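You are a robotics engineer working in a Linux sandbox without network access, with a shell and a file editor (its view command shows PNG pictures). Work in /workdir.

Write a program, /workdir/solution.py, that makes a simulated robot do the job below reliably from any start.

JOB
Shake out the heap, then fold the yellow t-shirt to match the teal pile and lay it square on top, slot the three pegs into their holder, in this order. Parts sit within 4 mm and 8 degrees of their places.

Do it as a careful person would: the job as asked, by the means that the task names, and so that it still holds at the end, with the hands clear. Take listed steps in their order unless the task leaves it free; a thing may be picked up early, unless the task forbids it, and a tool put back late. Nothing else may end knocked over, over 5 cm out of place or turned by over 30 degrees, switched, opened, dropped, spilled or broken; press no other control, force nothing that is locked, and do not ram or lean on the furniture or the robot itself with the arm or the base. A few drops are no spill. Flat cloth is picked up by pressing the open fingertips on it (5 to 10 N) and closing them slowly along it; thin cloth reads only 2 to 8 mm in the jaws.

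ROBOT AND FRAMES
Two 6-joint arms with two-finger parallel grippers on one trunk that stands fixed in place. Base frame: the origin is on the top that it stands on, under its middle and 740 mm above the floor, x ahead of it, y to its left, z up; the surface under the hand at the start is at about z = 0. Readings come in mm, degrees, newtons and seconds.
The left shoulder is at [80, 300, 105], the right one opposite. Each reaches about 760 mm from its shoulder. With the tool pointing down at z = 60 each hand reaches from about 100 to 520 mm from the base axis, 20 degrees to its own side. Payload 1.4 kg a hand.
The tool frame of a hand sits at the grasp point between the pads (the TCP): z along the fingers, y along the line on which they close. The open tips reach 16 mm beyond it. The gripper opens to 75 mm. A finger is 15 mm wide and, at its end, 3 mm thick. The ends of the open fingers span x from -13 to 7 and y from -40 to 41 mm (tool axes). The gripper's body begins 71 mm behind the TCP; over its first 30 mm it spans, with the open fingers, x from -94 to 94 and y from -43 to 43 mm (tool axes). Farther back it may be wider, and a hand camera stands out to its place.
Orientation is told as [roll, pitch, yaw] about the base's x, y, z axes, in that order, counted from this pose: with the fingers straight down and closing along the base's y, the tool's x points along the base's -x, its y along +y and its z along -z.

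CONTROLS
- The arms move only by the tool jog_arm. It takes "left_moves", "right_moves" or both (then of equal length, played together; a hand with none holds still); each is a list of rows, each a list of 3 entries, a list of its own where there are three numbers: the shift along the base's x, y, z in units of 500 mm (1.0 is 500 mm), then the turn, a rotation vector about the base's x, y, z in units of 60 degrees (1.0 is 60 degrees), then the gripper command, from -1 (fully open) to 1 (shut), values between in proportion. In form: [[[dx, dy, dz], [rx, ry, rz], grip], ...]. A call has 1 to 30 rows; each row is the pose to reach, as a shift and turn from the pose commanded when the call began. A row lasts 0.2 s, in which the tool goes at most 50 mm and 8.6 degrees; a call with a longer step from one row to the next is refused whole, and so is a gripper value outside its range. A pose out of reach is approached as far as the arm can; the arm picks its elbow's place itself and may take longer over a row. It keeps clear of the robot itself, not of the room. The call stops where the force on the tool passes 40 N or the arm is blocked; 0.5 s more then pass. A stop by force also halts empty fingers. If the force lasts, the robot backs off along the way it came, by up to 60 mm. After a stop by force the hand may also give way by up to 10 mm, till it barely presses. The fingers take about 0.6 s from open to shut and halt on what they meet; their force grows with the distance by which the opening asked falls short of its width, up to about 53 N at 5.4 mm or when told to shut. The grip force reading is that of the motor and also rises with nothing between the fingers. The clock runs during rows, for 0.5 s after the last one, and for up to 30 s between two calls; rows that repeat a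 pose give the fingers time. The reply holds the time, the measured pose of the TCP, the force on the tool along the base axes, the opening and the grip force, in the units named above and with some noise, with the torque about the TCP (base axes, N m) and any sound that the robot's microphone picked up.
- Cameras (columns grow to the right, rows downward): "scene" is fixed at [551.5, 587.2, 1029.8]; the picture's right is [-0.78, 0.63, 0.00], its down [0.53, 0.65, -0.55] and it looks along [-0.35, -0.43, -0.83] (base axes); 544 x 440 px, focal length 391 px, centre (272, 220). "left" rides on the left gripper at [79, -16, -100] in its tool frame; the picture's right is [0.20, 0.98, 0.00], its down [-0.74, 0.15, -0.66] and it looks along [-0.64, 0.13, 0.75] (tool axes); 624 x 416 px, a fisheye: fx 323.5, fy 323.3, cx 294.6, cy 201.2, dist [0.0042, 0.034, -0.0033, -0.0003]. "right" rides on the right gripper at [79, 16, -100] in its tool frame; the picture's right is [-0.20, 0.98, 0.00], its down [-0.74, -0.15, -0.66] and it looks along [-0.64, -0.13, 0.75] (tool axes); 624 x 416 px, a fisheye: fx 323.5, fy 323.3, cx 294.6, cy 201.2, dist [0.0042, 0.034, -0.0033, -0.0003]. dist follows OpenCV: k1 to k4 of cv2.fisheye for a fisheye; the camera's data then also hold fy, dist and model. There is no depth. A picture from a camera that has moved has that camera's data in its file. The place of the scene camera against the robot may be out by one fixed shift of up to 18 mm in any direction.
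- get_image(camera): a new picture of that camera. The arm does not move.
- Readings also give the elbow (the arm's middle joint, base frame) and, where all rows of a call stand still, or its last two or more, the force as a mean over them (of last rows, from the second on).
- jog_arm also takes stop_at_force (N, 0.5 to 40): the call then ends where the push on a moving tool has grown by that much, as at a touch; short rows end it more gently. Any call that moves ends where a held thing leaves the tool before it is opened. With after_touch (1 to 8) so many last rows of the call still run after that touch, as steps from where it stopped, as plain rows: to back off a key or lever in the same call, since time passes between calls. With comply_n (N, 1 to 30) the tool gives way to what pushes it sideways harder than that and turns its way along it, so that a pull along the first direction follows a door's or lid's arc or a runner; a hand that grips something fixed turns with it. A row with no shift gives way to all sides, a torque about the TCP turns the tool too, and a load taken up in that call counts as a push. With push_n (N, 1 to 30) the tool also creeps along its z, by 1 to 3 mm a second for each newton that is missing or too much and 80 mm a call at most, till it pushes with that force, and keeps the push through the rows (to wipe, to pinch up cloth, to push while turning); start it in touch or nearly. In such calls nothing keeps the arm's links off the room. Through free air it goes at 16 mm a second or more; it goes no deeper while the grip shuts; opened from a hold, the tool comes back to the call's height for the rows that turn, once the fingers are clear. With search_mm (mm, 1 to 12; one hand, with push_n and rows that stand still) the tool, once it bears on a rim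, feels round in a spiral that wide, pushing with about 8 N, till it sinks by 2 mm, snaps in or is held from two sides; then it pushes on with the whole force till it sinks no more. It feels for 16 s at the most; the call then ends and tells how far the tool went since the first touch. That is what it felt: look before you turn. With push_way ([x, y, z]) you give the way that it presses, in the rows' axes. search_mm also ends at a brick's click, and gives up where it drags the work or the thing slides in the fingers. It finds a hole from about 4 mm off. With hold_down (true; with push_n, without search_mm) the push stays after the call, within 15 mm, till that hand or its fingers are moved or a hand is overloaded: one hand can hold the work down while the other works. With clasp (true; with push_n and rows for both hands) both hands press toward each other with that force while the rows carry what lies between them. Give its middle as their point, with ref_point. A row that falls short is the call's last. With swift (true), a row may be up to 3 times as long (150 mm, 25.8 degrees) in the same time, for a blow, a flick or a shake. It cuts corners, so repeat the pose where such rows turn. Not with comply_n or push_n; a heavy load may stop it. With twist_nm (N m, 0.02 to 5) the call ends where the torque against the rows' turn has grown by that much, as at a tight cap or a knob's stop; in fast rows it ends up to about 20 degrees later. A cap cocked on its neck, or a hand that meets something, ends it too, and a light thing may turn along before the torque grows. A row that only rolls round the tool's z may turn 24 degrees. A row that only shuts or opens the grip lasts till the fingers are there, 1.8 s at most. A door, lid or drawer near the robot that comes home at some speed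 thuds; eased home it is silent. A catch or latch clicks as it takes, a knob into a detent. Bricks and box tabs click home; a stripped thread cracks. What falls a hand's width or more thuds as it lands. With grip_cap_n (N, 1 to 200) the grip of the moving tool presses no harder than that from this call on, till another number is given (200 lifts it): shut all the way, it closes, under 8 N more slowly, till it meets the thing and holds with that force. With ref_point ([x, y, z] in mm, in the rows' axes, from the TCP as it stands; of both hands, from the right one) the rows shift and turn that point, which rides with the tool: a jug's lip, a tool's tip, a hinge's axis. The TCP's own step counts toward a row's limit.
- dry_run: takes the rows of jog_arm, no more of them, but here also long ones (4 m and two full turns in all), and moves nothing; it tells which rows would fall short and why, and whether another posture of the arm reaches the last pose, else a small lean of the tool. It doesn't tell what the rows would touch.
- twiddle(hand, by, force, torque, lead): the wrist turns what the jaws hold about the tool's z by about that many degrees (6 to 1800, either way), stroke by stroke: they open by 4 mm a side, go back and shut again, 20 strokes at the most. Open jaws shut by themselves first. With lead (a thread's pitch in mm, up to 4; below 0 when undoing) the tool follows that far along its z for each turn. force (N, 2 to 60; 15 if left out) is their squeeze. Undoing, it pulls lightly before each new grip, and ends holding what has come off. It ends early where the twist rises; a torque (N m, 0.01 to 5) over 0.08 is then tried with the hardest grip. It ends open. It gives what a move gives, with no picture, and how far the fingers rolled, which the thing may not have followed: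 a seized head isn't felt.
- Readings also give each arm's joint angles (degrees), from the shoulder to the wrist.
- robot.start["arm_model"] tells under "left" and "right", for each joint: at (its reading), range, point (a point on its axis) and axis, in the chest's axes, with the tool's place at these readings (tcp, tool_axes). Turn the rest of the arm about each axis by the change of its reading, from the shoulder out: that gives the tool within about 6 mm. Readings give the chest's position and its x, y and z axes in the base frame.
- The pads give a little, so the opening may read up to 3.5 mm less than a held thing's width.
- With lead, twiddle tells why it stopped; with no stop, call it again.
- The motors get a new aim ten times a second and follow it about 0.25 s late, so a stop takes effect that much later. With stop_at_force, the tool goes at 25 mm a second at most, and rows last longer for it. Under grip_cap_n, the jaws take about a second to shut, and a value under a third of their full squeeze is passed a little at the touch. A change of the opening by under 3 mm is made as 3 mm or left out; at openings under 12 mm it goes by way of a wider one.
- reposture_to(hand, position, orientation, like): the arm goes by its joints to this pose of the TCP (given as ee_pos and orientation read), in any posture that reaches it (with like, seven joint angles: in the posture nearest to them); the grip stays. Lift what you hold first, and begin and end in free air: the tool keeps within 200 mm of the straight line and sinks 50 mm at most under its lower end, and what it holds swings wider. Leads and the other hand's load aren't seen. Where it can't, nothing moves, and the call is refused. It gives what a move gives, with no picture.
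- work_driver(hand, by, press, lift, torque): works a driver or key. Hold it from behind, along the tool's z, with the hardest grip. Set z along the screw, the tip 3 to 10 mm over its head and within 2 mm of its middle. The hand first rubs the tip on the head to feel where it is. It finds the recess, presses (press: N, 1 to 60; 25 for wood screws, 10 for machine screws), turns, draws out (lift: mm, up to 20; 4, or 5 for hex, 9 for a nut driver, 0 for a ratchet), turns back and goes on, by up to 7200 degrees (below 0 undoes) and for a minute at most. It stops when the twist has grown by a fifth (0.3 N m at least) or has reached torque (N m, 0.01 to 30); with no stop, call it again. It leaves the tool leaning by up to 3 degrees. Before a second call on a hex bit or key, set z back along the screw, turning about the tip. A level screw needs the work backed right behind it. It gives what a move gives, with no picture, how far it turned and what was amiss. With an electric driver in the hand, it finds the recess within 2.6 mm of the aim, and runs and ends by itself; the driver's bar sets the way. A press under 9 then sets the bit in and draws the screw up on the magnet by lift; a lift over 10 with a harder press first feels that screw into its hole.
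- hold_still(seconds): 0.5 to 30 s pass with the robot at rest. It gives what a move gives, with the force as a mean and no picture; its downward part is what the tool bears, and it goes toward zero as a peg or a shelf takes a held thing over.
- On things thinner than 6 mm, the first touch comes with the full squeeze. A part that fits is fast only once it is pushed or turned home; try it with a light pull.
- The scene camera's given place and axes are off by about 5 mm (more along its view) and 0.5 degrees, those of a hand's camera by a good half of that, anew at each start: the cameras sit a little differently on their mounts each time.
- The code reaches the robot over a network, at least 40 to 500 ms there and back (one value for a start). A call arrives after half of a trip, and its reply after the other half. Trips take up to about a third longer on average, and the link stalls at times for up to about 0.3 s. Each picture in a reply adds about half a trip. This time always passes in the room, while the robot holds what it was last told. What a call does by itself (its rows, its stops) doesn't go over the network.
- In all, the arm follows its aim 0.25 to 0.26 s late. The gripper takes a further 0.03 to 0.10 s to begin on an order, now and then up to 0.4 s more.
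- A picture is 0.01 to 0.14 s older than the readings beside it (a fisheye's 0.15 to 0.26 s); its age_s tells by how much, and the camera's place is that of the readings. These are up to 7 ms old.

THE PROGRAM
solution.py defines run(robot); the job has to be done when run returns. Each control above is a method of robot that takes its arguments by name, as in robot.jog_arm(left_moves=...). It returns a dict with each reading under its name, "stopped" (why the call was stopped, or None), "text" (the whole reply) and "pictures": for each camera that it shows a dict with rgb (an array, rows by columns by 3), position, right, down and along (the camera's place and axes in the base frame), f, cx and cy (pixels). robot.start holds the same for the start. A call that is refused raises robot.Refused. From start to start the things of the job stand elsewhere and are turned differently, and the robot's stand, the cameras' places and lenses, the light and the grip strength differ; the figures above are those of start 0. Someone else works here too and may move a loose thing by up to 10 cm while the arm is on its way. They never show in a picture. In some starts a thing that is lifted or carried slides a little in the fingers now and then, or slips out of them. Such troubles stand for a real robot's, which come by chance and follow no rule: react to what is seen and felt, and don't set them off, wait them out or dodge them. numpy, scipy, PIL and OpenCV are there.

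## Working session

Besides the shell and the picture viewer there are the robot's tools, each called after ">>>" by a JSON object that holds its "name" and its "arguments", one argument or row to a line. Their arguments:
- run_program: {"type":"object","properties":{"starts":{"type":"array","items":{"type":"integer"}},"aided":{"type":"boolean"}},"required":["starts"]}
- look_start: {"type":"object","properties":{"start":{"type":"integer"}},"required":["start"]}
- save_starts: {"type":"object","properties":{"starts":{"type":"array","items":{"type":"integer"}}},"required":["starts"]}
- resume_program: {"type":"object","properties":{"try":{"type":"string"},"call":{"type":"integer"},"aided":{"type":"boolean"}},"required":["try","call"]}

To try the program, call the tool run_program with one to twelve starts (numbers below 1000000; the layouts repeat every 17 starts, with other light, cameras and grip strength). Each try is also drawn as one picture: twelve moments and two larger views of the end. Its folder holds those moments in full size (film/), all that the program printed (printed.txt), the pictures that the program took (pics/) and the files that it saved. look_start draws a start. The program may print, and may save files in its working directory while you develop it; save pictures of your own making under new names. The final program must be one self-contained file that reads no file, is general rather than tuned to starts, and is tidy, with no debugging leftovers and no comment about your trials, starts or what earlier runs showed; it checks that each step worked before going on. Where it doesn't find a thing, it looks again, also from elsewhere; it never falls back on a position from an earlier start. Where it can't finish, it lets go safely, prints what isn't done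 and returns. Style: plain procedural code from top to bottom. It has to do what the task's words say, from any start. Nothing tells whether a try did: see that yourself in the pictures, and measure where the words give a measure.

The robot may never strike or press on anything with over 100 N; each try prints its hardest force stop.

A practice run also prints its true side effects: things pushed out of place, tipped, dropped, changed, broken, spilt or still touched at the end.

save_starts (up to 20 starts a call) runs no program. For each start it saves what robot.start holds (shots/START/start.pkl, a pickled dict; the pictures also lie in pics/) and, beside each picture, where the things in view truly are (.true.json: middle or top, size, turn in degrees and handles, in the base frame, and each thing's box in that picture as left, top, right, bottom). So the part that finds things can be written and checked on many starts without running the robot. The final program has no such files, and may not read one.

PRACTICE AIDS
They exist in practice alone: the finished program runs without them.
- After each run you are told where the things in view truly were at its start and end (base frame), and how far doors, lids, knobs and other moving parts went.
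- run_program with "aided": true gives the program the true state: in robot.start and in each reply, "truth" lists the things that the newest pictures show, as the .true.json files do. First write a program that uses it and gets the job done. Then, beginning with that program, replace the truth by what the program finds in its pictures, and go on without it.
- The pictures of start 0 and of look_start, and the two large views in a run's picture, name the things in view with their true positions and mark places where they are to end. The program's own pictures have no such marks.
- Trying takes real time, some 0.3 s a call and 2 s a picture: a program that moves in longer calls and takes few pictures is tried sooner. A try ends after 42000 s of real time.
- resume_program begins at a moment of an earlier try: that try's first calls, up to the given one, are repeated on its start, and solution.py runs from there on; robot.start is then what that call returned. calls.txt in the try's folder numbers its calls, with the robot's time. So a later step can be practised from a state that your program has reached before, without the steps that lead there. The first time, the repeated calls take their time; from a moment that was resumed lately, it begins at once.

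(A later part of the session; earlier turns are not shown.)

```bash
cd /workdir; cat src/d_shirt.py
```

```text
# ---------------------------------------------------------------- shaking out

FULL_LENGTH = 405  # a shirt that measures less from its hem has its top fallen over
SLEEVES = 242  # how far the spread sleeves end from the shirt's middle


def choose_lane(pile):
    """The shirt is laid out straight ahead, or askew by as much as keeps its sleeve off the things on the right."""
    picture = look_down("right", np.array([440, pile[1] + 90, 0]), 300)
    found = [points for colour in (green, red) for points in patches(picture, colour, (490, -300), (60, 250), 2, (10,))
             if len(points) > 120]
    state["skew"] = np.clip((np.concatenate(found + [[[0, -400]]])[:, 1].max() + 275) / 7.4, 0, 13)
    log('  skew', state['skew'], [f[:, 1].max() for f in found if len(f)])  #dbg


def lane(distance):
    """The point of the shirt's middle line that lies this far from the hem."""
    return np.array([V['hemx'], 1.5 * state["skew"]]) + distance * heading(state["skew"])


def reach(hand, p):
    return np.linalg.norm(p - BASE[hand])


def see_heap(centre):
    """The heap's footprint as the left hand sees it from above."""
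    for height in (340, 400):
        picture = look_down("left", at(centre, 0), height)
        points = footprint(picture, yellow, centre, 320, 1.5, (1, 6))
        if len(points) < 2000:
            raise Setback("the shirt is not where it was seen")
        centre = box_of(points)[0]
        u, v = project(picture, np.column_stack([points, np.ones(len(points))]))
        if v.min() > 6:
            break
    return points


def take_heap(points, corner_first):
    """Pinch the heap at the two points of its outline that lie farthest apart, or else at the corner nearest to
    the robot and the point farthest from that. What is out of reach is dragged nearer first."""
    for _ in range(4):
        if np.linalg.norm(np.subtract(*farthest_pair(points))) < 320 or not state["shaken"]:
            points = see_heap(box_of(points)[0])
        ends = farthest_pair(points)
        if corner_first:
            corner = tip_of(points, -AHEAD)
            ends = corner, max(ends, key=lambda p: np.linalg.norm(p - corner))
        ends = dict(zip(HANDS, sorted(ends, key=lambda p: -p[1])))
        spots = {h: spot(points, p, ends[OTHER[h]] - p, 27, -AHEAD) for h, p in ends.items()}
        far = max(HANDS, key=lambda h: reach(h, ends[h]))
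        if reach(far, ends[far]) < 585:
            return take(spots, above=160)
        hand = min(HANDS, key=lambda h: reach(h, ends[far]))
        take({hand: spots[far]}, above=160)
        (p, R), toward = pose(hand), unit(BASE[far] - ends[far])
        goal = p[:2] + toward * (reach(far, ends[far]) - 545)
        carry([{hand: (at(q, z), R)} for q, z in ((p, 22), (goal, 22), (goal, 12))])
        let_go({hand: -spots[far]["inward"] * 22})
        points = see_shirt()
    raise Setback("the shirt is out of reach")


def shake_and_lay():
    """Hang the shirt between the hands, pull it taut, shake it and draw it flat onto the table."""
    def hands(x, z):
        return {h: (np.array([x, 8 * state["skew"] + SIDE[h] * half, z]), tool(0)) for h in HANDS}

    care = (0.2, 1, 0.2)
    half = max(span() / 2, 125)
    carry([shifted(HANDS, UP * 130), hands(380, 430)], care)
    excess = 0
    while half < 240:
        before, step = span() / 2, min(35 if half < 180 else 25, 249 - half)
        half = before + step
        carry([hands(380, 430)], care)
        excess += max(0, half - span() / 2)
        half = span() / 2
        log('span', span(), 'tension', tension(), 'excess', excess)  #dbg
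        if half - before < step * 0.6 or tension() > 7:
            break
    half -= min(excess, 25) + 3
    jerk = np.array([60, 0, -40])
    play({h: [(p + jerk * k, R, 0) for k in (0, 1, 0, 1, 0)]
          for h, (p, R) in planned([hands(380, 430)], care)[-1].items()}, swift=True)
    carry([hands(222, 360)], care, rest=1)
    end = 548 if half > 215 else 505
    carry([hands(x, z) for x, z in ((247, 330), (318, 251), (end - 114, 134), (end - 28, 45), (end, 16))], care)
    let_go({h: np.array([6.0, SIDE[h] * 22]) for h in HANDS}, 24)


def hem_corner(points, hem, along, side):
    near = nearby(points, hem + side * 150 + along * 10, 50)
    return corner_of(np.vstack([near, hem + side * 130 + along * 30]), side, -along)


def find_hem(points, expected):
    """Middle of the hem, direction toward the collar, and how well the outline of the lower body fits there;
    a direction near the expected one counts for more."""
    s, t = np.mgrid[-28:124:4, -188:192:4]
    depth = np.minimum(s, 160 - abs(t))
    weight = np.where(depth > 8, 0.2 + (depth < 36), 0) - 1.0 * (depth < -8)
    weight *= 1 + 3 * np.exp(-np.hypot(s, 160 - abs(t)) / 40)
    centre, found = points.mean(0), []
    for along in map(heading, range(0, 360, 4)):
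        fits = cv2.matchTemplate(np.float32(raster(points, centre, 340, 4, along)), np.float32(weight), cv2.TM_CCORR)
        row, column = np.unravel_index(fits.argmax(), fits.shape)
        hem = centre + along * (4 * row + 28 - 340) + left_of(along) * (4 * column + 188 - 340)
        found.append((fits.max() / weight[weight > 0].sum() + 0.05 * (along @ expected > 0.94), hem, along))
    fit, hem, along = max(found, key=lambda f: f[0])
    left, right = [hem_corner(points, hem, along, side * left_of(along)) for side in (1, -1)]
    log('  hem', ((left + right) / 2).round(), angle(along).round(), angle(-left_of(left - right)).round(1), 'fit', round(float(fit), 2), 'width', np.linalg.norm(left - right).round(), 'length', ((points - hem) @ along).max().round())  #dbg
    return (left + right) / 2, -left_of(unit(left - right)), fit


def middle_line(points, hem, along):
    """Hem and direction of a shirt that lies open, by its two sides, and whether it lies flat."""
    s, t = (points - hem) @ along, (points - hem) @ left_of(along)
    levels = np.arange(30, 200, 20)
    sides = np.array([np.percentile(np.append(t[abs(s - level) < 6], 0), [0.5, 99.5]) for level in levels])
    slope, aside = np.polyfit(levels, sides.mean(1), 1)
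    hem, along = hem + left_of(along) * aside, unit(along + left_of(along) * slope)
    s, t = (points - hem) @ along, (points - hem) @ left_of(along)
    filled = 4 * ((abs(t) < 120) & (s > 200) & (s < 380)).sum() / (240 * 180)
    width = np.percentile(np.ptp(sides, axis=1), 30)
    log('  line', hem.round(), angle(along).round(1), 'width', width.round(), 'length', s.max().round(), 'filled', filled.round(2))  #dbg
    return hem, along, s.max() > 412 and filled > 0.97 and width > 292


def front_is_up(hem, along, length):
    """The front collar shows at the top of a shirt whose front is up, or on the flap that has fallen over
    the back of one that does not lie at full length."""
    centre, full = hem + along * (length - 85), length > FULL_LENGTH
    picture = look_down("left", at(centre, 0), 260)
    score = neckline(picture, "left", centre, (50 if full else 65, 50), along if full else -along, 8)[0]
    log('  neckline', round(float(score), 2), 'full', full)  #dbg
    return (score > 1.1) == full


def take_hem(points, hem, along, yaw, camera, slants=(0, 0)):
    """Pinch the hem at its corners, with the pair of hands facing `yaw`."""
    side = left_of(along) * np.sign(along @ heading(yaw))
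    take({h: edge_spot(points, hem_corner(points, hem, along, SIDE[h] * side), -along, SIDE[h] * side,
                       23 - slant / 2, 25, slant, camera) for h, slant in zip(HANDS, slants)})


def hoist(goal, yaw):
    """Stations that lift the shirt from the table to hang over a goal."""
    return [pair(midpoint() + (goal - midpoint()) * share, z, facing() + (yaw - facing()) * turned)
            for share, turned, z in ((0.03, 0, 120), (0.2, 0.2, 260), (0.5, 0.6, 390), (1, 1, 425))]


def lay_in_lane(points, hem, along, yaw):
    """Hang the shirt by its hem and draw it flat onto the table, hem toward the robot."""
    skew = state["skew"]
    take_hem(points, hem, along, yaw, None if abs(yaw) < 45 else -AHEAD)
    carry(hoist(lane(435), skew), rest=2)
    path = ((435, 370), (352, 300), (228, 195), (112, 90), (46, 32), (21, 10))
    carry([pair(lane(s), z, skew) for s, z in path], step=40)
    let_go({h: -26 * heading(skew - SIDE[h] * 11) for h in HANDS})


def lay_crosswise(points, hem, along, yaw):
    """Lay the shirt with its hem along the middle, where either hand reaches either corner."""
    take_hem(points, hem, along, yaw, heading(yaw + 90), (0, 20))
    path = ((380, 130, 410, 35), (360, 220, 340, 60), (325, 200, 230, 80), (310, 110, 90, 90), (310, 45, 12, 90))
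    carry(hoist(np.array([380, 60]), 10) + [pair((x, y), z, turned) for x, y, z, turned in path])
    let_go({h: np.array([-5 * SIDE[h], -26]) for h in HANDS})


def shake_out():
    """Shake the shirt and lay it by its hem until it lies flat in the lane with its back up."""
    expected, front_up, shakes, lays = np.zeros(2), None, 0, 0
    for _ in range(V['tries']):
        points = see_shirt()
        hem, along, fit = find_hem(points, expected)
        corners = [hem + side * 135 * left_of(along) for side in (1, -1)]
        yaws = [yaw for yaw, taken in ((angle(along), corners), (angle(-along), corners[::-1]))
                if abs(yaw) < 112 and all(135 < reach(h, p) < 590 for h, p in zip(HANDS, taken))]
        lies_open = fit > 0.95 and state["shaken"]
        try:
            if lies_open:
                hem, along, flat = middle_line(points, hem, along)
                length = ((points - hem) @ along).max()
                if length > FULL_LENGTH or front_up is None:
                    front_up = front_is_up(hem, along, length)
                in_lane = np.linalg.norm(hem - lane(0)) < 80 and along @ heading(state["skew"]) > 0.975
                if in_lane and not front_up and (flat or (lays >= 2 and length > FULL_LENGTH)):
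                    return hem, along
            right_way = [yaw for yaw in yaws if (along @ heading(yaw) < 0) == front_up]
            if not lies_open or not yaws:
                take_heap(points, shakes % 2 == 1)
                shakes, expected, front_up, lays = shakes + 1, AHEAD, None, 0
                shake_and_lay()
                state["shaken"] = True
            elif right_way or abs(yaws[0]) > 45:
                lay_in_lane(points, hem, along, (right_way + yaws)[0])
                expected, front_up, lays = heading(state["skew"]), not right_way, lays + bool(right_way)
            else:
                lay_crosswise(points, hem, along, yaws[0])
                expected, front_up = left_of(AHEAD), True
        except Setback as setback:
            print("Trying again, as", setback)
            log('SETBACK', setback)  #dbg
            put_down()
            front_up = None
    raise Setback("the shirt does not come to lie flat")


# ---------------------------------------------------------------- folding

def mirrored(hand, line, out, z):
    """Where the cloth in a hand comes to lie when it is folded about the line through a point."""
    p = pose(hand)[0][:2]
    return at(p - 2 * out * ((p - line) @ out), z)


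def fold_side(points, hem, along, hand, widths):
    """Fold the side and sleeve that lie toward this hand onto the shirt's back, `widths` from its middle
    at the chest and at the hem. The other hand takes the hem's corner first and leans out of the way."""
    out, other, s = SIDE[hand] * left_of(along), OTHER[hand], (points - hem) @ along
    cuff = tip_of(points[(s > 265) & (s < 385)], out)
    park()
    take({other: edge_spot(points, hem_corner(points, hem, along, out), out, -along, 30, 22, 0, -AHEAD)})
    carry([{other: (pose(other)[0] + UP * 8, follow(other, np.eye(3), out * 35))}])
    take({hand: spot(points, cuff, -out, 22, -AHEAD)}, 10)
    slack = V['slack'] * max(0, SLEEVES - (cuff - hem) @ out)
    log('  cuff', ((cuff - hem) @ along).round(), ((cuff - hem) @ out).round())  #dbg
    goals = {hand: mirrored(hand, hem + out * (widths[0] - slack / 2), out, 17),
             other: mirrored(other, hem + out * widths[1], out, 15)}
    fold(goals, out, V['rise'], V['trail'], V['brush'])


def edges(points, hem, along, hand):
    """How far the side toward this hand lies from the shirt's middle, at the chest and at the hem."""
    s, t = (points - hem) @ along, SIDE[hand] * (points - hem) @ left_of(along)
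    found = np.array([np.percentile(np.append(t[abs(s - level) < 35], 0), 99.5) for level in (325, 45)])
    log('  edges', hand, [round(np.percentile(np.append(t[abs(s - level) < 15], 0), 99.5)) for level in (20, 60, 130, 200, 270, 330, 385)])  #dbg
    return found


def fold_sides(hem, along, width):
    """Fold the shirt to a strip of this width that tapers toward the hem, so that the shoulders will cover that."""
    points = see_shirt()
    hem, along, _ = middle_line(points, *find_hem(points, along)[:2])
    widths = np.array([width, width - V['taper']]) / 2
    for hand, roll in zip(HANDS, V['roll_in']):
        fold_side(points, hem, along, hand, widths + roll)
        points = sharpened(see_shirt(14), yellow, 8)
        if abs(edges(points, hem, along, hand) - widths).max() > V['serr']:
            raise Setback("a side of the shirt did not fold over as it should")
    edges(points, hem, along, 'left')  #dbg
    return points, along


def fold_in_half(points, along):
    """Lay the shoulders on the hem."""
    left, s = left_of(along), points @ along
    corners = {h: corner_of(points[s > s.max() - 90], SIDE[h] * left, along) for h in HANDS}
    take({h: edge_spot(points, corners[h], SIDE[h] * left, along, V['cback'], V['cdepth'], V['cslant'], -AHEAD)
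          for h in HANDS}, 12, V['cslope'], least=V['cleast'])
    line = along * (np.mean(list(corners.values()), 0) @ along + np.percentile(s, 1) - V['over']) / 2
    sides = np.percentile(points[s < s.min() + 100] @ left, [1, 99])
    aside = V['centre'] * (sides.mean() - midpoint() @ left)
    log('  half', 'aside', aside.round(), 'span', span().round(), 'length', np.ptp(s).round(), 'line', (line @ along - s.min()).round())  #dbg
    goals = {h: mirrored(h, line, along, V['cend']) + at(left * (aside + SIDE[h] * V['ctaut']), 0) for h in HANDS}
    fold(goals, along, V['crise'], V['clean'], V['cbrush'], V['csweep'])
    points = sharpened(see_shirt(30), yellow, 16, (-70, 70))
    box = box_of(points, along)
    log('  packet', box[0].round(), angle(box[1]).round(1), box[2].round(), box[3].round(), 'fill', (4 * len(points) / box[2] / box[3]).round(2))  #dbg
    return points, box


# ---------------------------------------------------------------- the pile

PILE_TOP = 50
LONGEST, SHORTEST = 782, 166  # how far from their axes the arms reach with the shirt hanging from them


def see_pile(rolls=(-70, 70)):
    """Middle, axis, length and width of the teal pile."""
    for radius in (200, 300):
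        park((300, -400), radius)
        points = footprint(look("scene"), teal, (300, -400), 330, 2, (12, PILE_TOP))
        if len(points) > 6000:
            log('  pile scene', *[np.round(v, 2) for v in box_of(points)])  #dbg
            box = box_of(sharpened(points, teal, PILE_TOP - 12, rolls))
            log('  pile hand', box[0].round(), angle(box[1]).round(1), box[2].round(), box[3].round())  #dbg
            return box
    raise Setback("the teal pile is not in sight")


def within_reach(places):
    """The nearest places for both hands, as far apart as before, that the arms can take."""
    x, y = (places["right"] - at(BASE["right"], 0))[:2]
    shift = np.array([max(0, np.sqrt(max(0, SHORTEST ** 2 - y ** 2)) - x), 0, 0])
    x, y, z = places["left"] + shift - at(BASE["left"], 105)
    longest = 20 + np.sqrt((LONGEST - 20) ** 2 - z ** 2)
    shift[1] = max(0, -y - np.sqrt(longest ** 2 - x ** 2))
    return {h: p + shift for h, p in places.items()}


def out_of_the_way(hand):
    fly({hand: (np.array([330, SIDE[hand] * 150, 150]), tool(0, (12, 0)))}, 150)


def side_spot(points, packet, hand, back, depth):
    """On the folded shirt's side, `back` mm from its fold; deeper where a sleeve peeks out."""
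    middle, along, length, _ = packet
    out, s = SIDE[hand] * left_of(along), (points - middle) @ along
    corner = corner_of(points[s > length / 2 - 80], out, along)
    level = points[abs((corner - points) @ along - back) < 10]
    peeking = np.percentile(level @ out, 99) - corner @ out
    log('  peeking', hand, peeking.round())  #dbg
    return spot(points, corner - along * back + out * peeking, -out, depth + np.clip(peeking - 6, 0, 20), -AHEAD)


def stack(points, packet):
    """Lift the folded shirt near its fold and draw it onto the pile, collar first.

    The left hand holds it from the side, so that it reaches the pile, and rolls with it.
    """
    middle, along, length, _ = packet
    left, end = left_of(along), points[(points - middle) @ along > length / 2 - 80]
    centre, axis = see_pile()[:2]
    take({"left": side_spot(points, packet, "left", *V['pleft'])}, 26, V['pslope'][0], least=V['pleast'])
    if V['pendpinch']:
        take({"right": edge_spot(points, corner_of(end, -left, along), along, -left, *V['pright'], 0, left)}, 26, V['pslope'][1], least=V['pleast'])
    else:
        take({"right": side_spot(points, packet, "right", *V['pright'])}, 26, V['pslope'][1], least=V['pleast'])
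    starts = {h: pose(h)[0][:2] for h in HANDS}
    corners = [corner_of(end, side * left, along) for side in (1, -1)]
    aside = (np.mean(corners, 0) - middle) @ left
    ends = {h: centre + axis * ((p - middle) @ along + V['pout'][h == 'right']) + left_of(axis) * ((p - middle) @ left - aside + SIDE[h] * V['ptaut'] + V['pside'][1])
            for h, p in starts.items()}
    hang = length / 2 + (midpoint() - middle) @ along
    log('  stack', {h: (starts[h].round(), ends[h].round(), reading(h, 'grip_width')) for h in HANDS}, 'span', span().round(), 'hang', round(hang), 'aside', aside.round())  #dbg

    def station(share, shift, z, roll, lean=75):
        """A share of the way to the pile, with the held end tipped up by so many degrees."""
        places = within_reach({h: at(starts[h] + (ends[h] - starts[h]) * share + shift,
                                     z + V['psag'] * (h == "left") * share) for h in HANDS})
        swing = turn(UP, share * (angle(axis) - angle(along)))
        leans = {"left": -left * lean, "right": state["grip"]["right"]["inward"] * V['plean']}
        return {h: (places[h], follow(h, swing @ turn(at(left, 0), -min(roll, V['proll'][h == "right"])), leans[h])) for h in HANDS}

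    lift, start, drop = V['plift'] * hang, left_of(axis) * V['pside'][0] - axis * (hang + V['pdrag']), hang + V['pclear']
    high = PILE_TOP + drop + 25
    carry([station(0, -along * 5, 45, 15, 35), station(0, -along * lift * .6, drop * 0.6, 55, 45), station(0, -along * lift, drop + 15, 85, 50),
           station(0.1, -along * lift * .6, high, 90, 55), station(0.7, -axis * 60, high, 90),
           station(1, start, high, 90)], step=V['pcarry'], rest=2)
    look('scene'); look('right'); look('left')  #dbg
    lay = [station(1, start * back, PILE_TOP + max(z * drop, V['pend'] + 6), roll) for back, z, roll in V['ppath']]
    carry([station(1, start, PILE_TOP + drop, 90)] + lay + [station(1, 0, PILE_TOP + V['pend'], 0)], floor=PILE_TOP - 25, step=V['pstep'])
    look('scene')  #dbg
    let_go({"left": -unit(pose("left")[1][:2, 2]) * V['pbrush']}, V['pgap'])
    if np.linalg.norm(pose("right")[0][:2] - ends["right"]) > 8:
        carry([{"right": (at(ends["right"], PILE_TOP + V['pend']), pose("right")[1])}], step=15)
    let_go({"right": -state["grip"]["right"]["inward"] * V['pbrush']}, V['pgap'])
    out_of_the_way("left")
    return centre, axis


def see_stack(centre, axis):
    park(centre, 200)
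    points = footprint(look("scene"), yellow, centre, 300, 2, (PILE_TOP + 8, PILE_TOP + 20))
    points = sharpened(points, yellow, PILE_TOP + 14, (-70, 70))
    s, t = (points - centre) @ axis, (points - centre) @ left_of(axis)
    box = box_of(points, axis)
    log('  sides', [(round(t[abs(s - level) < 12].min(initial=0)), round(t[abs(s - level) < 12].max(initial=0))) for level in range(-90, 91, 30)])  #dbg
    log('  STACK', 'near/far', s.min().round(), s.max().round(), 'right/left', t.min().round(), t.max().round(), 'turn', (angle(box[1]) - angle(axis)).round(), box[2].round(), box[3].round(), 'fill', (4 * len(points) / box[2] / box[3]).round(2))  #dbg

    return points


def tuck_in(points, centre, axis):
    """Nudge in what overhangs the pile's sides; tells whether there was anything."""
    s, tucked = (points - centre) @ axis, False
    for side in (1, -1):
        out = side * left_of(axis)
        t = (points - centre) @ out
        over = s[t > V['tlimit']]
        while len(over) > 25:
            level = min(over.min() + 24, (over.min() + over.max()) / 2)
            far = t[abs(s - level) < 30].max() + 10
            path = [at(centre + axis * level + out * d, PILE_TOP + z)
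                    for d, z in ((far, 70), (far, -V['tlow']), (96, -V['tlow']), (V['tend'], 5), (V['tend'] + 14, 12), (V['tend'] + 14, 70))]
            options = [plan({"right": (np.array(path[:4]), tool(angle(out) + extra))}, (0.1, 0.1, 1)) for extra in (0, 180)]
            R = min(options, key=lambda o: o[1])[0]["right"]
            front = at(out * (abs(out @ R[:2, :2]) @ [9, 17]), 0)
            log('  tuck', side, level.round(), far.round(), [round(o[1], 2) for o in options], R[:, 0].round(1), R[:, 2].round(1))  #dbg
            fly({"right": (path[0] + front, R)}, 120, 28)
            go(*[{"right": (p + front, R)} for p in path[1:4]], step=18, rest=1)
            look('right')  #dbg
            go(*[{"right": (p + front, R)} for p in path[4:]], step=30)
            over, tucked = over[over > level + 32], True
    return tucked


def undo():
    """Pinch the upper layers in the middle of the shirt, wherever it lies, and let it fall open."""
    park((300, -200), 330)
    scene = look("scene")
    points = footprint(scene, yellow, (350, -100), (300, 720), 2, (10,))
    if len(points) < 2000:
        raise Setback("the yellow shirt is not in sight")
    floor = PILE_TOP * (np.linalg.norm(points.mean(0) - state["pile"]) < 170)
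    points = footprint(scene, yellow, (350, -100), (300, 720), 2, (floor + 10,))
    centre = min(points, key=lambda p: np.linalg.norm(p - points.mean(0)))
    hand = min(HANDS, key=lambda h: reach(h, centre))
    take({hand: spot(points, centre, SIDE[hand] * left_of(AHEAD), V['udepth'], -AHEAD, floor + 10)}, 20, 0, 170)
    draw_out(hand)
```

```bash
cd /workdir; cat src/e_pegs.py
```

```text
# ---------------------------------------------------------------- pegs and holder

SLOTS = (30.0, 0.0, -30.0)  # places of the slots across the holder
SLOT_FLOOR, RAIL_TOP = 8, 16
GRIP_HEIGHT = 8.5  # of the fingertips over a held peg's underside, so that they stay above the rails
TABLE_END = 575  # beyond this x the cameras see the room


def greenness(view):
    r, g, b = view[..., 0], view[..., 1], view[..., 2]
    return (g - r - np.maximum(0, b - g + 8)) / (g + 30)


def redness(view):
    r, g, b = view[..., 0], view[..., 1], view[..., 2]
    return (r - g - 2.5 * np.maximum(0, g - b)) / (r + 30) - 0.12


def green(view, step):
    return (greenness(view) > 0.03) & (view[..., 2] - view[..., 0] < 0.8 * (view[..., 1] - view[..., 0]))


def green_block(view, step):
    """Green, without the fringe of the teal pile, and with the slots between the holder's rails filled in."""
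    pile = morph(morph(teal(view, step), cv2.MORPH_OPEN, 40 / step), cv2.MORPH_DILATE, 14 / step)
    return morph(green(view, step) & ~pile, cv2.MORPH_CLOSE, 30 / step)


def red(view, step):
    return (redness(view) > 0.08) & (view[..., 0] > 70)


def pink(view):
    """Red, even where glare has bleached it."""
    r, g, b = view[..., 0], view[..., 1], view[..., 2]
    return r - g - 1.5 * np.maximum(0, g - b) > 6


def holder_shape(hit):
    """How far inside the holder's green parts each line of sight passes; `hit` gives its x and y at a height."""
    levels = [hit(z) for z in (SLOT_FLOOR, RAIL_TOP)]
    outline = np.max([np.minimum(47 - abs(x), 50 - abs(y)) for x, y in levels], 0)
    slots = [np.min([np.minimum(41 - abs(x), 7.8 - abs(y - slot)) for x, y in levels], 0) for slot in SLOTS]
    return np.minimum(outline, -np.max(slots, 0))


def peg_shape(hit, layers=((0.5, 10), (3, 28), (8.5, 38), (14, 28), (16.5, 10))):
    """Likewise for a peg; each layer has a height and tells how far the tapered end reaches there."""
    levels = [(hit(z), length) for z, length in layers]
    return np.max([np.minimum(np.minimum(38 + x, length - x), 6 - abs(y)) for (x, y), length in levels], 0)


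def slotted_peg_shape(hit):
    return peg_shape(hit, ((6.5, 36), (8.5, 38), (14, 28), (16.5, 10)))


def placed(frame, places, z):
    """Points for a grid of places at one height in the frame of a pose."""
    return frame[0] + np.dstack([places, np.full(places.shape[:2], z)]) @ frame[1].T


def fit(picture, colour, shape, guess, half, doubt):
    """Pose of a thing, near a guess, at which its shape covers the pixels of its colour best, and the misfit.

    `doubt` tells how far the guess may be off: shifts and turns along the thing's own axes.
    """
    p, R = guess
    points = placed(guess, grid((0, 0), half, 1), 10)
    view = sample(picture, points)
    strength = colour(view)
    dim = view.max(-1) < 0.42 * np.percentile(view.max(-1), 70)
    glare = (view.min(-1) > 215) | ((view.min(-1) > 150) & (redness(view) > -0.1))
    hidden = (dim & (strength < 0.1)) | glare | (red(view, 1) & (colour is greenness))
    clear = ~morph(hidden, cv2.MORPH_DILATE, 3)
    target = np.clip(0.4 + 5 * strength, 0, 1)
    eye, doubt = np.array(picture["position"], float), np.array(doubt, float)

    def moved(change):
        return p + R @ (change * doubt)[:3], R @ cv2.Rodrigues(np.radians((change * doubt)[3:]))[0]

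    def misfit(change, blur, used):
        q, S = moved(change)
        origin, sight = (eye - q) @ S, (points[used] - eye) @ S
        inside = shape(lambda z: (origin[:2] + sight[:, :2] * (z - origin[2]) / sight[:, 2:]).T)
        wrong = 0.5 + 0.5 * np.tanh(inside / blur) - target[used]
        return np.concatenate([np.tanh(1.5 * wrong) * blur / 1.5, change * 2.5])

    change = np.zeros(6)
    for blur, skip in ((5, 3), (2, 2), (0.8, 1)):
        used = clear & (np.indices(clear.shape) % skip == 0).all(0)
        found = least_squares(misfit, change, args=(blur, used), max_nfev=12)
        change = found.x
    state['fit'] = view, target, clear, np.arctanh(misfit(change, 0.8, np.ones(clear.shape, bool))[:-6].reshape(clear.shape) * 1.5 / .8) / 1.5 + target  #dbg
    return moved(change), (abs(found.fun) > 0.38).sum() / max(1200, target[used].sum())


def combined(a, b):
    """Pose b, given in the frame of pose a."""
    return a[0] + a[1] @ b[0], a[1] @ b[1]


def inverse(a):
    return -a[1].T @ a[0], a[1].T


def level(p, yaw):
    return at(p, SLOT_FLOOR), turn(UP, yaw)


def holder_in(picture, guess=None):
    """The holder's pose in a hand's picture, or None."""
    guesses = [guess] if guess else []
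    for points in patches(picture, green_block, np.array(picture["position"]) + [80, 0, 0], 300, 2, (12,)):
        centre, axis, length, width = box_of(points)
        if 60 < min(length, width) and max(length, width) < 135:
            guesses += [(at(centre, 0), turn(UP, angle(axis) + extra)) for extra in (0, 90, -90)]
    for start in guesses:
        if start[1][0, 0] > -0.1:
            holder, misfit = fit(picture, greenness, holder_shape, start, 64, (10, 10, 10, 3, 3, 6))
            log('  holder', show(holder), 'misfit', round(misfit, 3))  #dbg
            stayed = start is guess and np.linalg.norm(holder[0] - guess[0]) < 8
            if misfit < (0.42 if stayed else 0.2):
                return holder
    return None


def pegs_in(picture, centre, half):
    """Rough poses of the pegs in a picture, by their near ends, since glare may bleach the far ones."""
    found = []
    for points in patches(picture, red, centre, half, 1, (20,)):
        middle, axis, length, width = box_of(points)
        if width > length:
            axis, length, width = left_of(axis) * np.sign(-axis[1]), width, length
        log('  red', middle.round(), round(angle(axis)), round(length), round(width))  #dbg
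        if 16 < length < 110 and width < 36 and middle[0] - axis[0] * length / 2 < TABLE_END - 15:
            found.append(level(middle + axis * (40 - length / 2), angle(axis)))
    return found


def seat(holder, slot):
    return combined(holder, (np.array([0, slot, SLOT_FLOOR]), np.eye(3)))


def peg_in_slot(picture, holder, slot):
    """The pose of the peg that covers a slot, if one does, and whether it lies flat in it."""
    place = seat(holder, slot)
    if pink(sample(picture, placed(place, grid((-15, 0), (18, 5), 1), 14))).mean() < 0.15:
        return None, False
    peg, misfit = fit(picture, redness, slotted_peg_shape, place, (50, 14), (5, 5, 0.3, 0.2, 0.3, 5))
    off = combined(inverse(place), peg)
    aside = abs(off[0][1]) + 38 * abs(off[1][1, 0])
    log('  seated', slot, show(off), 'aside', aside.round(1), 'misfit', round(misfit, 3))  #dbg
    return peg, misfit < 0.25 and abs(off[0][0]) < 6 and aside < V['aside']


def upright(places, yaw):
    """Tool axes with which the right hand reaches these places, its jaws level and closing across `yaw`."""
    return plan({"right": (np.array(places), tool(yaw))}, SAME_SLOPE)[0]["right"]


def find_holder():
    """Roughly where the scene camera shows the holder."""
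    for radius in (200, 320):
        park((450, -380), radius)
        for points in patches(look("scene"), green_block, (400, -200), (200, 560), 2, (12,)):
            if all(75 < size < 160 for size in box_of(points)[2:]):
                return box_of(points)[0]
    raise Setback("the peg holder is not in sight")


def survey_pegs():
    """The holder, its empty slots and the pegs that are not yet in it, seen from aside and above."""
    holder, loose = None, []
    for shift in ((-70, -90), (-70, -170), (-60, 110), (-70, -280), (-150, -60), (-70, -20)):
        place = at(state["holder"] + shift, 105)
        fly({"right": (place, upright([place], 0))}, 105, 0)
        picture = look("right")
        seen = holder_in(picture)
        if seen:
            holder, state["holder"] = seen, seen[0][:2]
            slots = {slot: peg_in_slot(picture, holder, slot) for slot in SLOTS}
            covering = [peg for peg, _ in slots.values() if peg]
            loose = [peg for peg, seated in slots.values() if peg and not seated]
        elif not holder:
            state["holder"] = find_holder()
            continue
        margin = (60, 14) if seen else (70, 45)
        loose += [peg for peg in pegs_in(picture, place, 280)
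                  if all(abs(combined(inverse(other), peg)[0][:2] / margin).max() > 1 for other in covering)]
        if loose or len(covering) == len(SLOTS):
            return holder, [slot for slot, (peg, _) in slots.items() if not peg], loose
    raise Setback("the holder or a peg is not in sight")


def touch_down():
    """Lower the right hand till it bears on something; gives its height."""
    for _ in range(4):
        z = pose("right")[0][2]
        go(shifted(["right"], 0), rest=6, push_n=V['tpush'], push_way=[0, 0, -1])
        if z - pose("right")[0][2] < 4:
            break
    return pose("right")[0][2]


def holds_peg():
    return state["opening"]["right"] == 0 and reading("right", "grip_width") > 8


def pick_peg(peg, holder, heights):
    """Take a peg by its middle, at the first of these heights over the ground that works; gives its pose in the hand."""
    hand = "right"
    for _ in range(4):
        R = upright([at(peg[0], 8), at(peg[0], 50), at(holder[0], 50)], angle(peg[1][:, 0]))
        fly({hand: (at(peg[0], 55) + 8 * peg[1][:, 0], R)}, 70, 32)
        picture, before = look(hand), peg
        guesses = [peg] + sorted(pegs_in(picture, peg[0], 130), key=lambda other: np.linalg.norm(other[0] - peg[0]))[:1]
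        peg, misfit = min((fit(picture, redness, peg_shape, guess, (55, 16), (8, 5, 1, 0.3, 0.5, 8)) for guess in guesses),
                          key=lambda found: found[1])
        log('  peg', show(peg), 'misfit', round(misfit, 3), 'was', show(before))  #dbg
        if misfit > 0.5:
            raise Setback("the peg is not where it was seen")
        if np.linalg.norm((peg[0] - before[0])[:2]) < 20:
            break
    R = turn(UP, angle(peg[1][:, 0]) - angle(before[1][:, 0])) @ R
    go({hand: (at(peg[0], 36), R)}, rest=1)
    go({hand: (at(peg[0], 14 + sag(R)), R)}, step=24)
    ground = touch_down()
    for height in heights:
        goal = at(peg[0], ground + height), R
        for _ in range(3):
            go({hand: goal}, opening=32)
            if np.linalg.norm((pose(hand)[0] - goal[0]) * (0.5, 0.5, 1)) < 1.3:
                break
        go(shifted([hand], 0), opening=0, rest=3)
        p, axes = pose(hand)
        log('  ground', round(ground, 1), 'delta', round(p[2] - ground, 1))  #dbg
        if holds_peg():
            return combined(inverse((p, axes)), (at(p, ground), axes_from(np.cross(axes[:, 1], UP), -axes[:, 2])))
        go(shifted([hand], 0), opening=32, rest=2)
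    raise Setback("the fingers missed the peg")


def end_gap(picture, holder, y):
    """How far behind the holder's near edge a peg begins that rests on the rails at y."""
    peg = redness(sample(picture, placed(holder, grid((-27, y), (25, 3), 0.25), RAIL_TOP)))
    wall = greenness(sample(picture, placed(holder, grid((-27, y), (25, 8), 0.25), SLOT_FLOOR)))
    return (np.argmax(peg.mean(1) > 0) - np.argmax(wall.mean(1) > 0)) / 4


def see_held_peg(grasp, holder, slot, height=None):
    """The newest estimates of the peg's pose in the hand and of the holder's pose, from the hand's camera.

    `height` tells how far the peg is over the floor of the slot, if that is known.
    """
    picture = look("right")
    if not holds_peg():
        raise Setback("the peg slipped from the fingers")
    holder = holder_in(picture, holder)
    if not holder:
        raise Setback("the holder is not where it was seen")
    p, R = combined(pose("right"), grasp)
    if height:
        eye = np.array(picture["position"], float)
        p = eye + (p - eye) * (seat(holder, slot)[0][2] + height - eye[2]) / (p[2] - eye[2])
    peg, misfit = fit(picture, redness, peg_shape, (p, R), (55, 14), (6, 3, 0.2, 0.1, 0.3, 0.2))
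    grasp = combined(inverse(pose("right")), peg)
    if height:
        x, y = combined(inverse(holder), peg)[0][:2]
        log('  gap', round(x, 1), end_gap(picture, holder, y) - 9.3)  #dbg
        holder = combined(holder, (np.array([np.clip(x + 9.3 - end_gap(picture, holder, y), -3, 10), 0, 0]), np.eye(3)))
    log('  held', height, *map(np.round, peg_offset(grasp, holder, slot), (1, 1)), 'misfit', round(misfit, 3), 'grasp', grasp[0].round(1))  #dbg
    return grasp, holder


def peg_offset(grasp, holder, slot):
    """The held peg's shift and turn from its seat."""
    p, R = combined(inverse(seat(holder, slot)), combined(pose("right"), grasp))
    return p, angle(R[:, 0])


def rest_on_rail(grasp, holder, slot, side):
    """Set the peg on the rail to one side of its slot, where the camera shows its offset without parallax."""
    hand = "right"

    def over_rail(z):
        (p, R), (off, twist) = pose(hand), peg_offset(grasp, holder, slot)
        return {hand: (at(p + holder[1] @ ([2, 7 * side, 0] - off * [1, 1, 0]), z), turn(UP, -twist) @ R)}

    p, R = pose(hand)
    clear = max(p[2] + 15, SLOT_FLOOR + GRIP_HEIGHT + sag(R) + 30)
    go({hand: (at(p, clear), R)}, step=20)
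    for _ in range(4):
        go(over_rail(clear), step=30)
        grasp, holder = see_held_peg(grasp, holder, slot)
        if np.linalg.norm(over_rail(clear)[hand][0] - pose(hand)[0]) < 6:
            break
    go(over_rail(pose(hand)[0][2] - np.clip(peg_offset(grasp, holder, slot)[0][2] - 10, 8, 20)), step=12)
    touch_down()
    return see_held_peg(grasp, holder, slot, RAIL_TOP - SLOT_FLOOR)


def corner_first(grasp, holder, slot, side):
    """Dip a near corner of the peg into the slot, slide it to the slot's side and set the peg upright there;
    tells whether it has sunk to the floor."""
    hand = "right"
    (p, R), twist = pose(hand), peg_offset(grasp, holder, slot)[1]
    origin, axes = seat(holder, slot)
    corner = combined(combined((p, R), grasp), (np.array([-38, 6.5 * side, 0]), np.eye(3)))[0]

    def tipped(x, y, rise, roll, pitch):
        swing = turn(axes[:, 0], -side * roll) @ turn(axes[:, 1], -pitch) @ turn(UP, -twist)
        place = at(origin + axes @ [x - 38, side * y, RAIL_TOP - SLOT_FLOOR], corner[2] + rise)
        return {hand: (place + swing @ (p - corner), swing @ R)}

    roll, pitch, x, y = V['roll'], V['pitch'], V['cx'], V['cy']
    go(shifted([hand], UP * 12), tipped(x + 3, y - 3, 10, roll, pitch), step=8)
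    go(tipped(x, y, 2, roll, pitch), step=5)
    rise = touch_down() - tipped(x, y, 0, roll, pitch)[hand][0][2]
    log('  dipped', round(rise, 1), (pose(hand)[0] - tipped(x, y, rise, roll, pitch)[hand][0]).round(1)); look(hand)  #dbg
    push = {"step": V['sstep'], "rest": 3, "push_n": V['ipush'], "push_way": [0, 0, -1]}
    go(tipped(V['ex'], y, rise, roll, pitch), tipped(V['ex'], V['ey'], rise, roll, V['pitch2']),
       tipped(V['ex'], V['ey2'], rise, 0, 0), wait=1, **push)
    if 1.5 < p[2] - pose(hand)[0][2] < V['sunk']:
        log('  half sunk', round(p[2] - pose(hand)[0][2], 1), 'at', peg_offset(grasp, holder, slot)[0].round(1)); look(hand)  #dbg
        go(shifted([hand], -7 * np.sign(peg_offset(grasp, holder, slot)[0][0] + 1) * axes[:, 0]), **push)
    log('  SANK', round(p[2] - pose(hand)[0][2], 1), 'at', peg_offset(grasp, holder, slot)[0].round(1)); look(hand)  #dbg
    return p[2] - pose(hand)[0][2] > V['sunk']


def insert_peg(grasp, holder, slot):
    for _ in range(4):
        side = state["side"] = -state["side"]
        grasp, holder = rest_on_rail(grasp, holder, slot, -side)
        if corner_first(grasp, holder, slot, side):
            go(shifted(["right"], -side * V['back'] * holder[1][:, 1]))
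            return release_peg()
    raise Setback("the peg does not go into its slot")


def release_peg():
    go(shifted(["right"], 0), opening=26, rest=2)
    go(shifted(["right"], -pose("right")[1][:, 2] * 45), step=20)


def set_down(place):
    """Lay the held peg down; one that is held on its side is rolled upright."""
    hand = "right"
    p, R = pose(hand)
    rolled = turn(np.cross(R[:, 1], UP), -62 if reading(hand, "grip_width") > 14.5 else 0) @ R
    go({hand: (at(p, 60), R)}, {hand: (at(place, 60), R)}, {hand: (at(place, 60), rolled)}, step=30)
    go({hand: (at(place, 22), rolled)}, step=20)
    touch_down()
    release_peg()


def slot_pegs():
    """Put the loose pegs into the empty slots until all three are seen to sit in them.

    A peg that lies on the holder or on its side is first laid down properly beside the holder.
    """
    state.update(holder=find_holder(), side=1)
    for _ in range(V['prounds']):
        holder, empty, loose = survey_pegs()
        if not loose:
            return
        peg, *others = sorted(loose, key=lambda other: np.linalg.norm(other[0] - holder[0]))
        on_holder = abs(combined(inverse(holder), peg)[0][:2]).max() < 52
        free = next(p for p in (holder[0] + holder[1] @ [-25, y, 0] for y in range(100, 500, 50))
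                    if all(np.linalg.norm(other[0] - p) > 48 for other in others))
        try:
            grasp = pick_peg(peg, holder, (1.5,) if on_holder else (GRIP_HEIGHT, 1.5))
            if np.linalg.norm(grasp[0]) < 4.5 or reading("right", "grip_width") > 14.5 or not empty:
                set_down(free)
            else:
                insert_peg(grasp, holder, max(empty, key=lambda s: np.linalg.norm(seat(holder, s)[0] - peg[0])))
        except Setback as setback:
            print("Trying again, as", setback)
            log('SETBACK', setback)  #dbg
            if holds_peg():
                set_down(free)
            else:
                release_peg()
    raise Setback("not all pegs are in the holder")
```

```bash
cd /workdir; ls runs | tail -14; cat dev/flare.py; cat dev/stk.py; cat dev/sh2.py; cat dev/wall.py; python dev/wall.py runs/031_*15*
```

```text
029_start4
030_start1
031_start1
031_start13
031_start15
031_start16
031_start18
031_start21
031_start25
031_start30
031_start32
031_start33
031_start4
031_start8
import sys; sys.path.insert(0,'/workdir/dev')
from sh2 import *
def quad(y,u,c):
    v=ns['left_of'](u); P=(np.array(y['corners'])[:,:2]-c)@np.c_[u,v]
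    far=P[np.argsort(P[:,0])[2:]]; near=P[np.argsort(P[:,0])[:2]]
    far=far[np.argsort(-far[:,1])]; near=near[np.argsort(-near[:,1])]
    return far,near
for d in sys.argv[1:]:
    L=[(t,c,r) for t,c,r,p in pickle.load(open(d+'/log.pkl','rb'))]
    pile=[k for e in L for k in (e[2].get('truth') or []) if 'teal' in k['name'] and k['centre'][2]>30][-1]
    out=d[5:].ljust(12)
    for pat in ('fold_in_half.sharpened','see_stack.sharpened'):
        E=[e for e in L if re.search(pat,e[0])]
        if not E: continue
        y=[k for k in E[min(1,len(E)-1)][2]['truth'] if 'yellow' in k['name']][0]
        if 'half' in pat:
            far,near=quad(y,np.array([1.,0]),np.zeros(2)); out+=' table W %3.0f/%3.0f L %3.0f/%3.0f top %d |'%(np.linalg.norm(far[0]-far[1]),np.linalg.norm(near[0]-near[1]),np.linalg.norm(far[0]-near[0]),np.linalg.norm(far[1]-near[1]),y['top_z'])
        else:
            far,near=quad(y,ns['heading'](pile['yaw']-90),np.array(pile['centre'][:2])); out+=' pile W %3.0f/%3.0f farL%s farR%s nearL%s nearR%s top %d'%(np.linalg.norm(far[0]-far[1]),np.linalg.norm(near[0]-near[1]),*[str(x.round().astype(int)).replace(' ',',').replace(',,',',').replace('[,','[') for x in (*far,*near)],y['top_z'])
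    print(out)
# stk.py out runs... : packet on table (hand), after stacking, after tucking, with the true pile outline
import sys; sys.path.insert(0,'/workdir/dev')
from sh2 import *
def merged(E,ctr,z,st,half=150):
    ims=[tv(e[3],ctr,(half,half),st,z) for e in E]
    out=ims[0].copy()
    for im in ims[1:]:
        g=lambda i:(i.astype(int).max(-1)-i.min(-1)<32)&(i.max(-1)<175)|(i[...,0].astype(int)>i[...,2]+4)&(i[...,0].astype(int)>i[...,1]+4)
        m=cv2.dilate(cv2.morphologyEx(np.uint8(g(out)),cv2.MORPH_OPEN,np.ones((3,3))),np.ones((7,7)))>0
        m&=~g(im); out[m]=im[m]
    return out
rows=[]
for d in sys.argv[2:]:
    L=load(d); row=[]
    pile=[k for e in L for k in (e[2].get('truth') or []) if 'teal' in k['name'] and k['centre'][2]>30][-1]
    H=[e for e in L if re.search('fold_in_half.sharpened',e[0])]; S=[e for e in L if re.search('see_stack.sharpened',e[0])]
    for E,z in ((H[-2:],20),(S[:2],66),(S[2:][-2:],66)):
        if not E: row.append(np.zeros((261,261,3),np.uint8)); continue
        t,c,r,p=E[-1]; y=[k for k in r['truth'] if 'yellow' in k['name']][0]
        ctr=np.array(y['centre'][:2] if z<30 else pile['centre'][:2],float); st=1.15
        im=merged(E,ctr,z,st)
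        px=lambda P:np.int32(np.round((150-(np.array(P)[...,:2]-ctr))/st))[...,::-1].copy()
        if z>30:
            u=ns['heading'](pile['yaw']-90); v=ns['left_of'](u)
            cv2.polylines(im,[px([ctr+u*a*114.5+v*b*94.5 for a,b in((1,1),(1,-1),(-1,-1),(-1,1))])],True,(255,0,0),1)
        for q in px(y['corners']): cv2.circle(im,tuple(map(int,q)),2,(0,0,255),-1)
        row.append(label(im,'%s #%d top %s'%(d.split('start')[-1],r['n'],y['top_z'])))
    rows.append(row)
rows=[sum(rows[i:i+2],[]) for i in range(0,len(rows),2)]
cv2.imwrite(sys.argv[1],tile(rows),[1,90])
# sh2.py out pattern-of-tags runs...   top views (scene + survey) per run, one row per run
import sys,pickle,cv2,numpy as np,re,os
ns={}; exec(open('/workdir/src/a_arm.py').read()+open('/workdir/src/b_see.py').read()+open('/workdir/src/e_pegs.py').read(),ns)
def load(d):
    return [(t,c,r,dict(p,rgb=cv2.imdecode(p['rgb'],1))) for t,c,r,p in pickle.load(open(d+'/log.pkl','rb'))]
def tv(p,c=(350,20),half=(250,280),step=2.2,z=5):
    v=ns['top_view'](p,ns['grid'](np.array(c,float),half,step),z)[::-1,::-1]
    return np.ascontiguousarray(np.clip(v,0,255).astype(np.uint8)[:,:,::-1])
def label(im,s): cv2.putText(im,s,(2,11),0,.38,(0,0,0),3); cv2.putText(im,s,(2,11),0,.38,(255,255,255),1); return im
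def tile(rows):
    w=max(sum(i.shape[1] for i in r) for r in rows if r)
    out=[]
    for r in rows:
        if not r: continue
        h=max(i.shape[0] for i in r); x=np.hstack([np.pad(i,((0,h-i.shape[0]),(0,0),(0,0))) for i in r]); out.append(np.pad(x,((0,0),(0,w-x.shape[1]),(0,0))))
    return np.vstack(out)
if __name__=='__main__':
    out,pat=sys.argv[1:3]; step=float(os.environ.get('STEP',2.2)); a,b=map(int,os.environ.get('SL','0,99').split(',')); per=int(os.environ.get('PER',1))
    c=eval(os.environ.get('C','350,20')); half=eval(os.environ.get('H','250,280')); z=float(os.environ.get('Z',5))
    rows=[]
    for d in sys.argv[3:]:
        rows.append([label(tv(p,c,half,step,z),'%s #%d %s'%(d.split('start')[-1],r['n'],t[:14])) for t,cm,r,p in [e for e in load(d) if re.search(pat,e[0]+'_'+e[1])][a:b]])
    rows=[sum(rows[i:i+per],[]) for i in range(0,len(rows),per)]
    cv2.imwrite(out,tile(rows),[1,88])
import sys,re
for d in sys.argv[1:]:
    seen={}; last=None
    for l in open(d+'/log.txt'):
        m=re.match(r'#(\d+) (\S+) t ([\d.]+) wall (\d+)',l)
        if m:
            k=m[2].split('.')[0]
            if k!=last and k in('shake_out','calibrate','fold_sides','fold_in_half','stack','see_stack','slot_pegs','undo'): seen[len(seen)]=(k[:6],round(float(m[3])),int(m[4])//60)
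            last=k; end=(round(float(m[3])),int(m[4])//60)
    print(d[5:].ljust(12),' '.join('%s %d/%d'%v for v in seen.values()),'END',end)
031_start15  shake_ 8/0 calibr 73/20 fold_s 120/22 fold_i 187/42 stack 220/63 see_st 266/89 END (273, 90)
```

```bash
cd /workdir; d=$(ls -d runs/031_*15*); ls $d | head -80; grep -n "TRUTH\|STACK\|packet\|stack {\|sides\|half" $d/log.txt | grep -v "^[0-9]*:#" | tail -24 | cut -c1-420; cat $d/printed.txt | tail
```

```text
calls.txt
film
film.png
log.pkl
log.txt
pics
printed.txt
solution.py
v002_see_pile_scene.jpg
v005_choose_lane.look_down_right.jpg
v007_shake_out.see_shirt_scene.jpg
v010_shake_out.take_heap.see_heap_left.jpg
v012_shake_out.take_heap.take_left.jpg
v013_shake_out.take_heap.take_right.jpg
v026_shake_out.see_shirt_scene.jpg
v029_shake_out.front_is_up.look_down_left.jpg
v031_shake_out.lay_in_lane.take_hem_left.jpg
v032_shake_out.lay_in_lane.take_hem_right.jpg
v039_shake_out.see_shirt_scene.jpg
v042_shake_out.front_is_up.look_down_left.jpg
v044_calibrate_scene.jpg
v047_calibrate.look_down_left.jpg
v050_calibrate.look_down_left.jpg
v053_calibrate.look_down_left.jpg
v056_calibrate.look_down_left.jpg
v059_calibrate.look_down_left.jpg
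v062_calibrate.look_down_left.jpg
v066_calibrate.look_down_right.jpg
v069_calibrate.look_down_right.jpg
v072_calibrate.look_down_right.jpg
v075_calibrate.look_down_right.jpg
v078_calibrate.look_down_right.jpg
v081_calibrate.look_down_right.jpg
v084_fold_sides.see_shirt_scene.jpg
v087_fold_sides.fold_side.take_right.jpg
v092_fold_sides.fold_side.take_left.jpg
v098_fold_sides.see_shirt_scene.jpg
v101_fold_sides.sharpened.look_down_right.jpg
v104_fold_sides.fold_side.take_left.jpg
v109_fold_sides.fold_side.take_right.jpg
v115_fold_sides.see_shirt_scene.jpg
v118_fold_sides.sharpened.look_down_right.jpg
v120_fold_in_half.take.pinch_left.jpg
v121_fold_in_half.take.pinch_right.jpg
v126_fold_in_half.take.pinch_right.jpg
v132_fold_in_half.see_shirt_scene.jpg
v135_fold_in_half.sharpened.look_down_right.jpg
v138_fold_in_half.sharpened.look_down_right.jpg
v140_stack.see_pile_scene.jpg
v143_stack.see_pile.sharpened_right.jpg
v146_stack.see_pile.sharpened_right.jpg
v148_stack.take.pinch_left.jpg
v151_stack.take.pinch_left.jpg
v153_stack.take.pinch_right.jpg
v156_stack.take.pinch_right.jpg
v160_stack_scene.jpg
v161_stack_right.jpg
v162_stack_left.jpg
v167_stack_scene.jpg
v168_stack.let_go_left.jpg
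v170_stack.let_go_right.jpg
v174_see_stack_scene.jpg
v177_see_stack.sharpened.look_down_right.jpg
v180_see_stack.sharpened.look_down_right.jpg
v182_job_scene.jpg
129:  TRUTH pile [290.0, -496.0, 39.0] 89.0
203:  TRUTH #84 {'centre': [383.0, 2.0, 4.0], 'corners': [[516.0, 203.0, 7.0], [159.0, 160.0, 14.0], [156.0, -155.0, 3.0], [539.0, -158.0, 5.0]], 'top_z': 30.0, 'own_corners': [[156.0, -155.0, 3.0], [159.0, 160.0, 14.0], [481.0, 237.0, 3.0], [453.0, -171.0, 1.0]], 'lies_open': 0.96, 'neck': [581.0, 2.0, 2.0]}
204:  TRUTH pile [290.0, -496.0, 39.0] 89.0
243:  TRUTH #98 {'centre': [376.0, -31.0, 5.0], 'corners': [[151.0, 92.0, 10.0], [153.0, -153.0, 3.0], [527.0, -164.0, 5.0], [594.0, 57.0, 3.0]], 'top_z': 27.0, 'own_corners': [[153.0, -153.0, 3.0], [153.0, 26.0, 16.0], [466.0, -71.0, 11.0], [449.0, -171.0, 1.0]], 'lies_open': 0.72, 'neck': [577.0, 6.0, 2.0]}
244:  TRUTH pile [290.0, -496.0, 39.0] 89.0
288:  TRUTH #115 {'centre': [376.0, -3.0, 8.0], 'corners': [[592.0, 56.0, 3.0], [148.0, 86.0, 10.0], [154.0, -82.0, 12.0], [563.0, -89.0, 12.0]], 'top_z': 36.0, 'own_corners': [[162.0, -12.0, 15.0], [153.0, 19.0, 16.0], [463.0, -71.0, 9.0], [452.0, -5.0, 21.0]], 'lies_open': 0.49, 'neck': [575.0, 5.0, 2.0]}
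289:  TRUTH pile [290.0, -496.0, 39.0] 89.0
322:  half aside -7.0 span 106.0 length 444.0 line 217.0
335:  TRUTH #132 {'centre': [239.0, -4.0, 15.0], 'corners': [[137.0, 92.0, 11.0], [137.0, -81.0, 6.0], [333.0, -86.0, 19.0], [338.0, 79.0, 18.0]], 'top_z': 40.0, 'own_corners': [[141.0, -7.0, 12.0], [138.0, 27.0, 15.0], [231.0, -67.0, 22.0], [259.0, -28.0, 17.0]], 'lies_open': 0.25, 'neck': [145.0, 22.0, 32.0]}
336:  TRUTH pile [290.0, -496.0, 39.0] 89.0
346:  packet [235.  -1.] -1.2 204.0 180.0 fill 0.94
351:  TRUTH #140 {'centre': [239.0, -4.0, 15.0], 'corners': [[137.0, 92.0, 11.0], [137.0, -81.0, 6.0], [333.0, -86.0, 19.0], [338.0, 79.0, 18.0]], 'top_z': 40.0, 'own_corners': [[141.0, -7.0, 12.0], [138.0, 27.0, 15.0], [231.0, -67.0, 22.0], [259.0, -28.0, 17.0]], 'lies_open': 0.25, 'neck': [145.0, 22.0, 32.0]}
352:  TRUTH pile [290.0, -496.0, 39.0] 89.0
385:  stack {'left': (array([273.,  61.]), array([ 334., -426.]), 5.5), 'right': (array([273., -51.]), array([ 337., -542.]), 8.8)} span 112.0 hang 140 aside 0.0
395:  TRUTH #160 {'centre': [187.0, -484.0, 174.0], 'corners': [[146.0, -389.0, 92.0], [98.0, -551.0, 118.0], [247.0, -554.0, 238.0], [257.0, -396.0, 196.0]], 'top_z': 247.0, 'own_corners': [[129.0, -504.0, 91.0], [143.0, -445.0, 86.0], [165.0, -539.0, 195.0], [200.0, -514.0, 184.0]], 'lies_open': 0.16, 'neck': [127.0, -472.0, 99.0]}
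396:  TRUTH pile [290.0, -496.0, 39.0] 89.0
409:  TRUTH #167 {'centre': [295.0, -498.0, 66.0], 'corners': [[372.0, -402.0, 61.0], [191.0, -407.0, 58.0], [200.0, -585.0, 63.0], [386.0, -566.0, 76.0]], 'top_z': 95.0, 'own_corners': [[193.0, -519.0, 60.0], [185.0, -463.0, 66.0], [294.0, -559.0, 70.0], [316.0, -518.0, 63.0]], 'lies_open': 0.23, 'neck': [190.0, -495.0, 57.0]}
410:  TRUTH pile [290.0, -496.0, 39.0] 89.0
422:  TRUTH #174 {'centre': [295.0, -498.0, 64.0], 'corners': [[378.0, -403.0, 60.0], [190.0, -405.0, 54.0], [200.0, -586.0, 61.0], [394.0, -568.0, 62.0]], 'top_z': 84.0, 'own_corners': [[193.0, -520.0, 60.0], [185.0, -463.0, 65.0], [291.0, -564.0, 65.0], [316.0, -518.0, 64.0]], 'lies_open': 0.25, 'neck': [190.0, -495.0, 57.0]}
423:  TRUTH pile [290.0, -496.0, 39.0] 89.0
433:  sides [(-94, 86), (-102, 86), (-100, 84), (-96, 88), (-88, 90), (-82, 94), (-74, 92)]
434:  STACK near/far -113.0 109.0 right/left -102.0 94.0 turn 3.0 218.0 190.0 fill 0.87
439:  TRUTH #182 {'centre': [295.0, -498.0, 64.0], 'corners': [[378.0, -403.0, 60.0], [190.0, -405.0, 54.0], [200.0, -586.0, 61.0], [394.0, -568.0, 62.0]], 'top_z': 84.0, 'own_corners': [[193.0, -520.0, 60.0], [185.0, -463.0, 65.0], [291.0, -564.0, 65.0], [316.0, -518.0, 64.0]], 'lies_open': 0.25, 'neck': [190.0, -495.0, 57.0]}
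440:  TRUTH pile [290.0, -496.0, 39.0] 89.0
```

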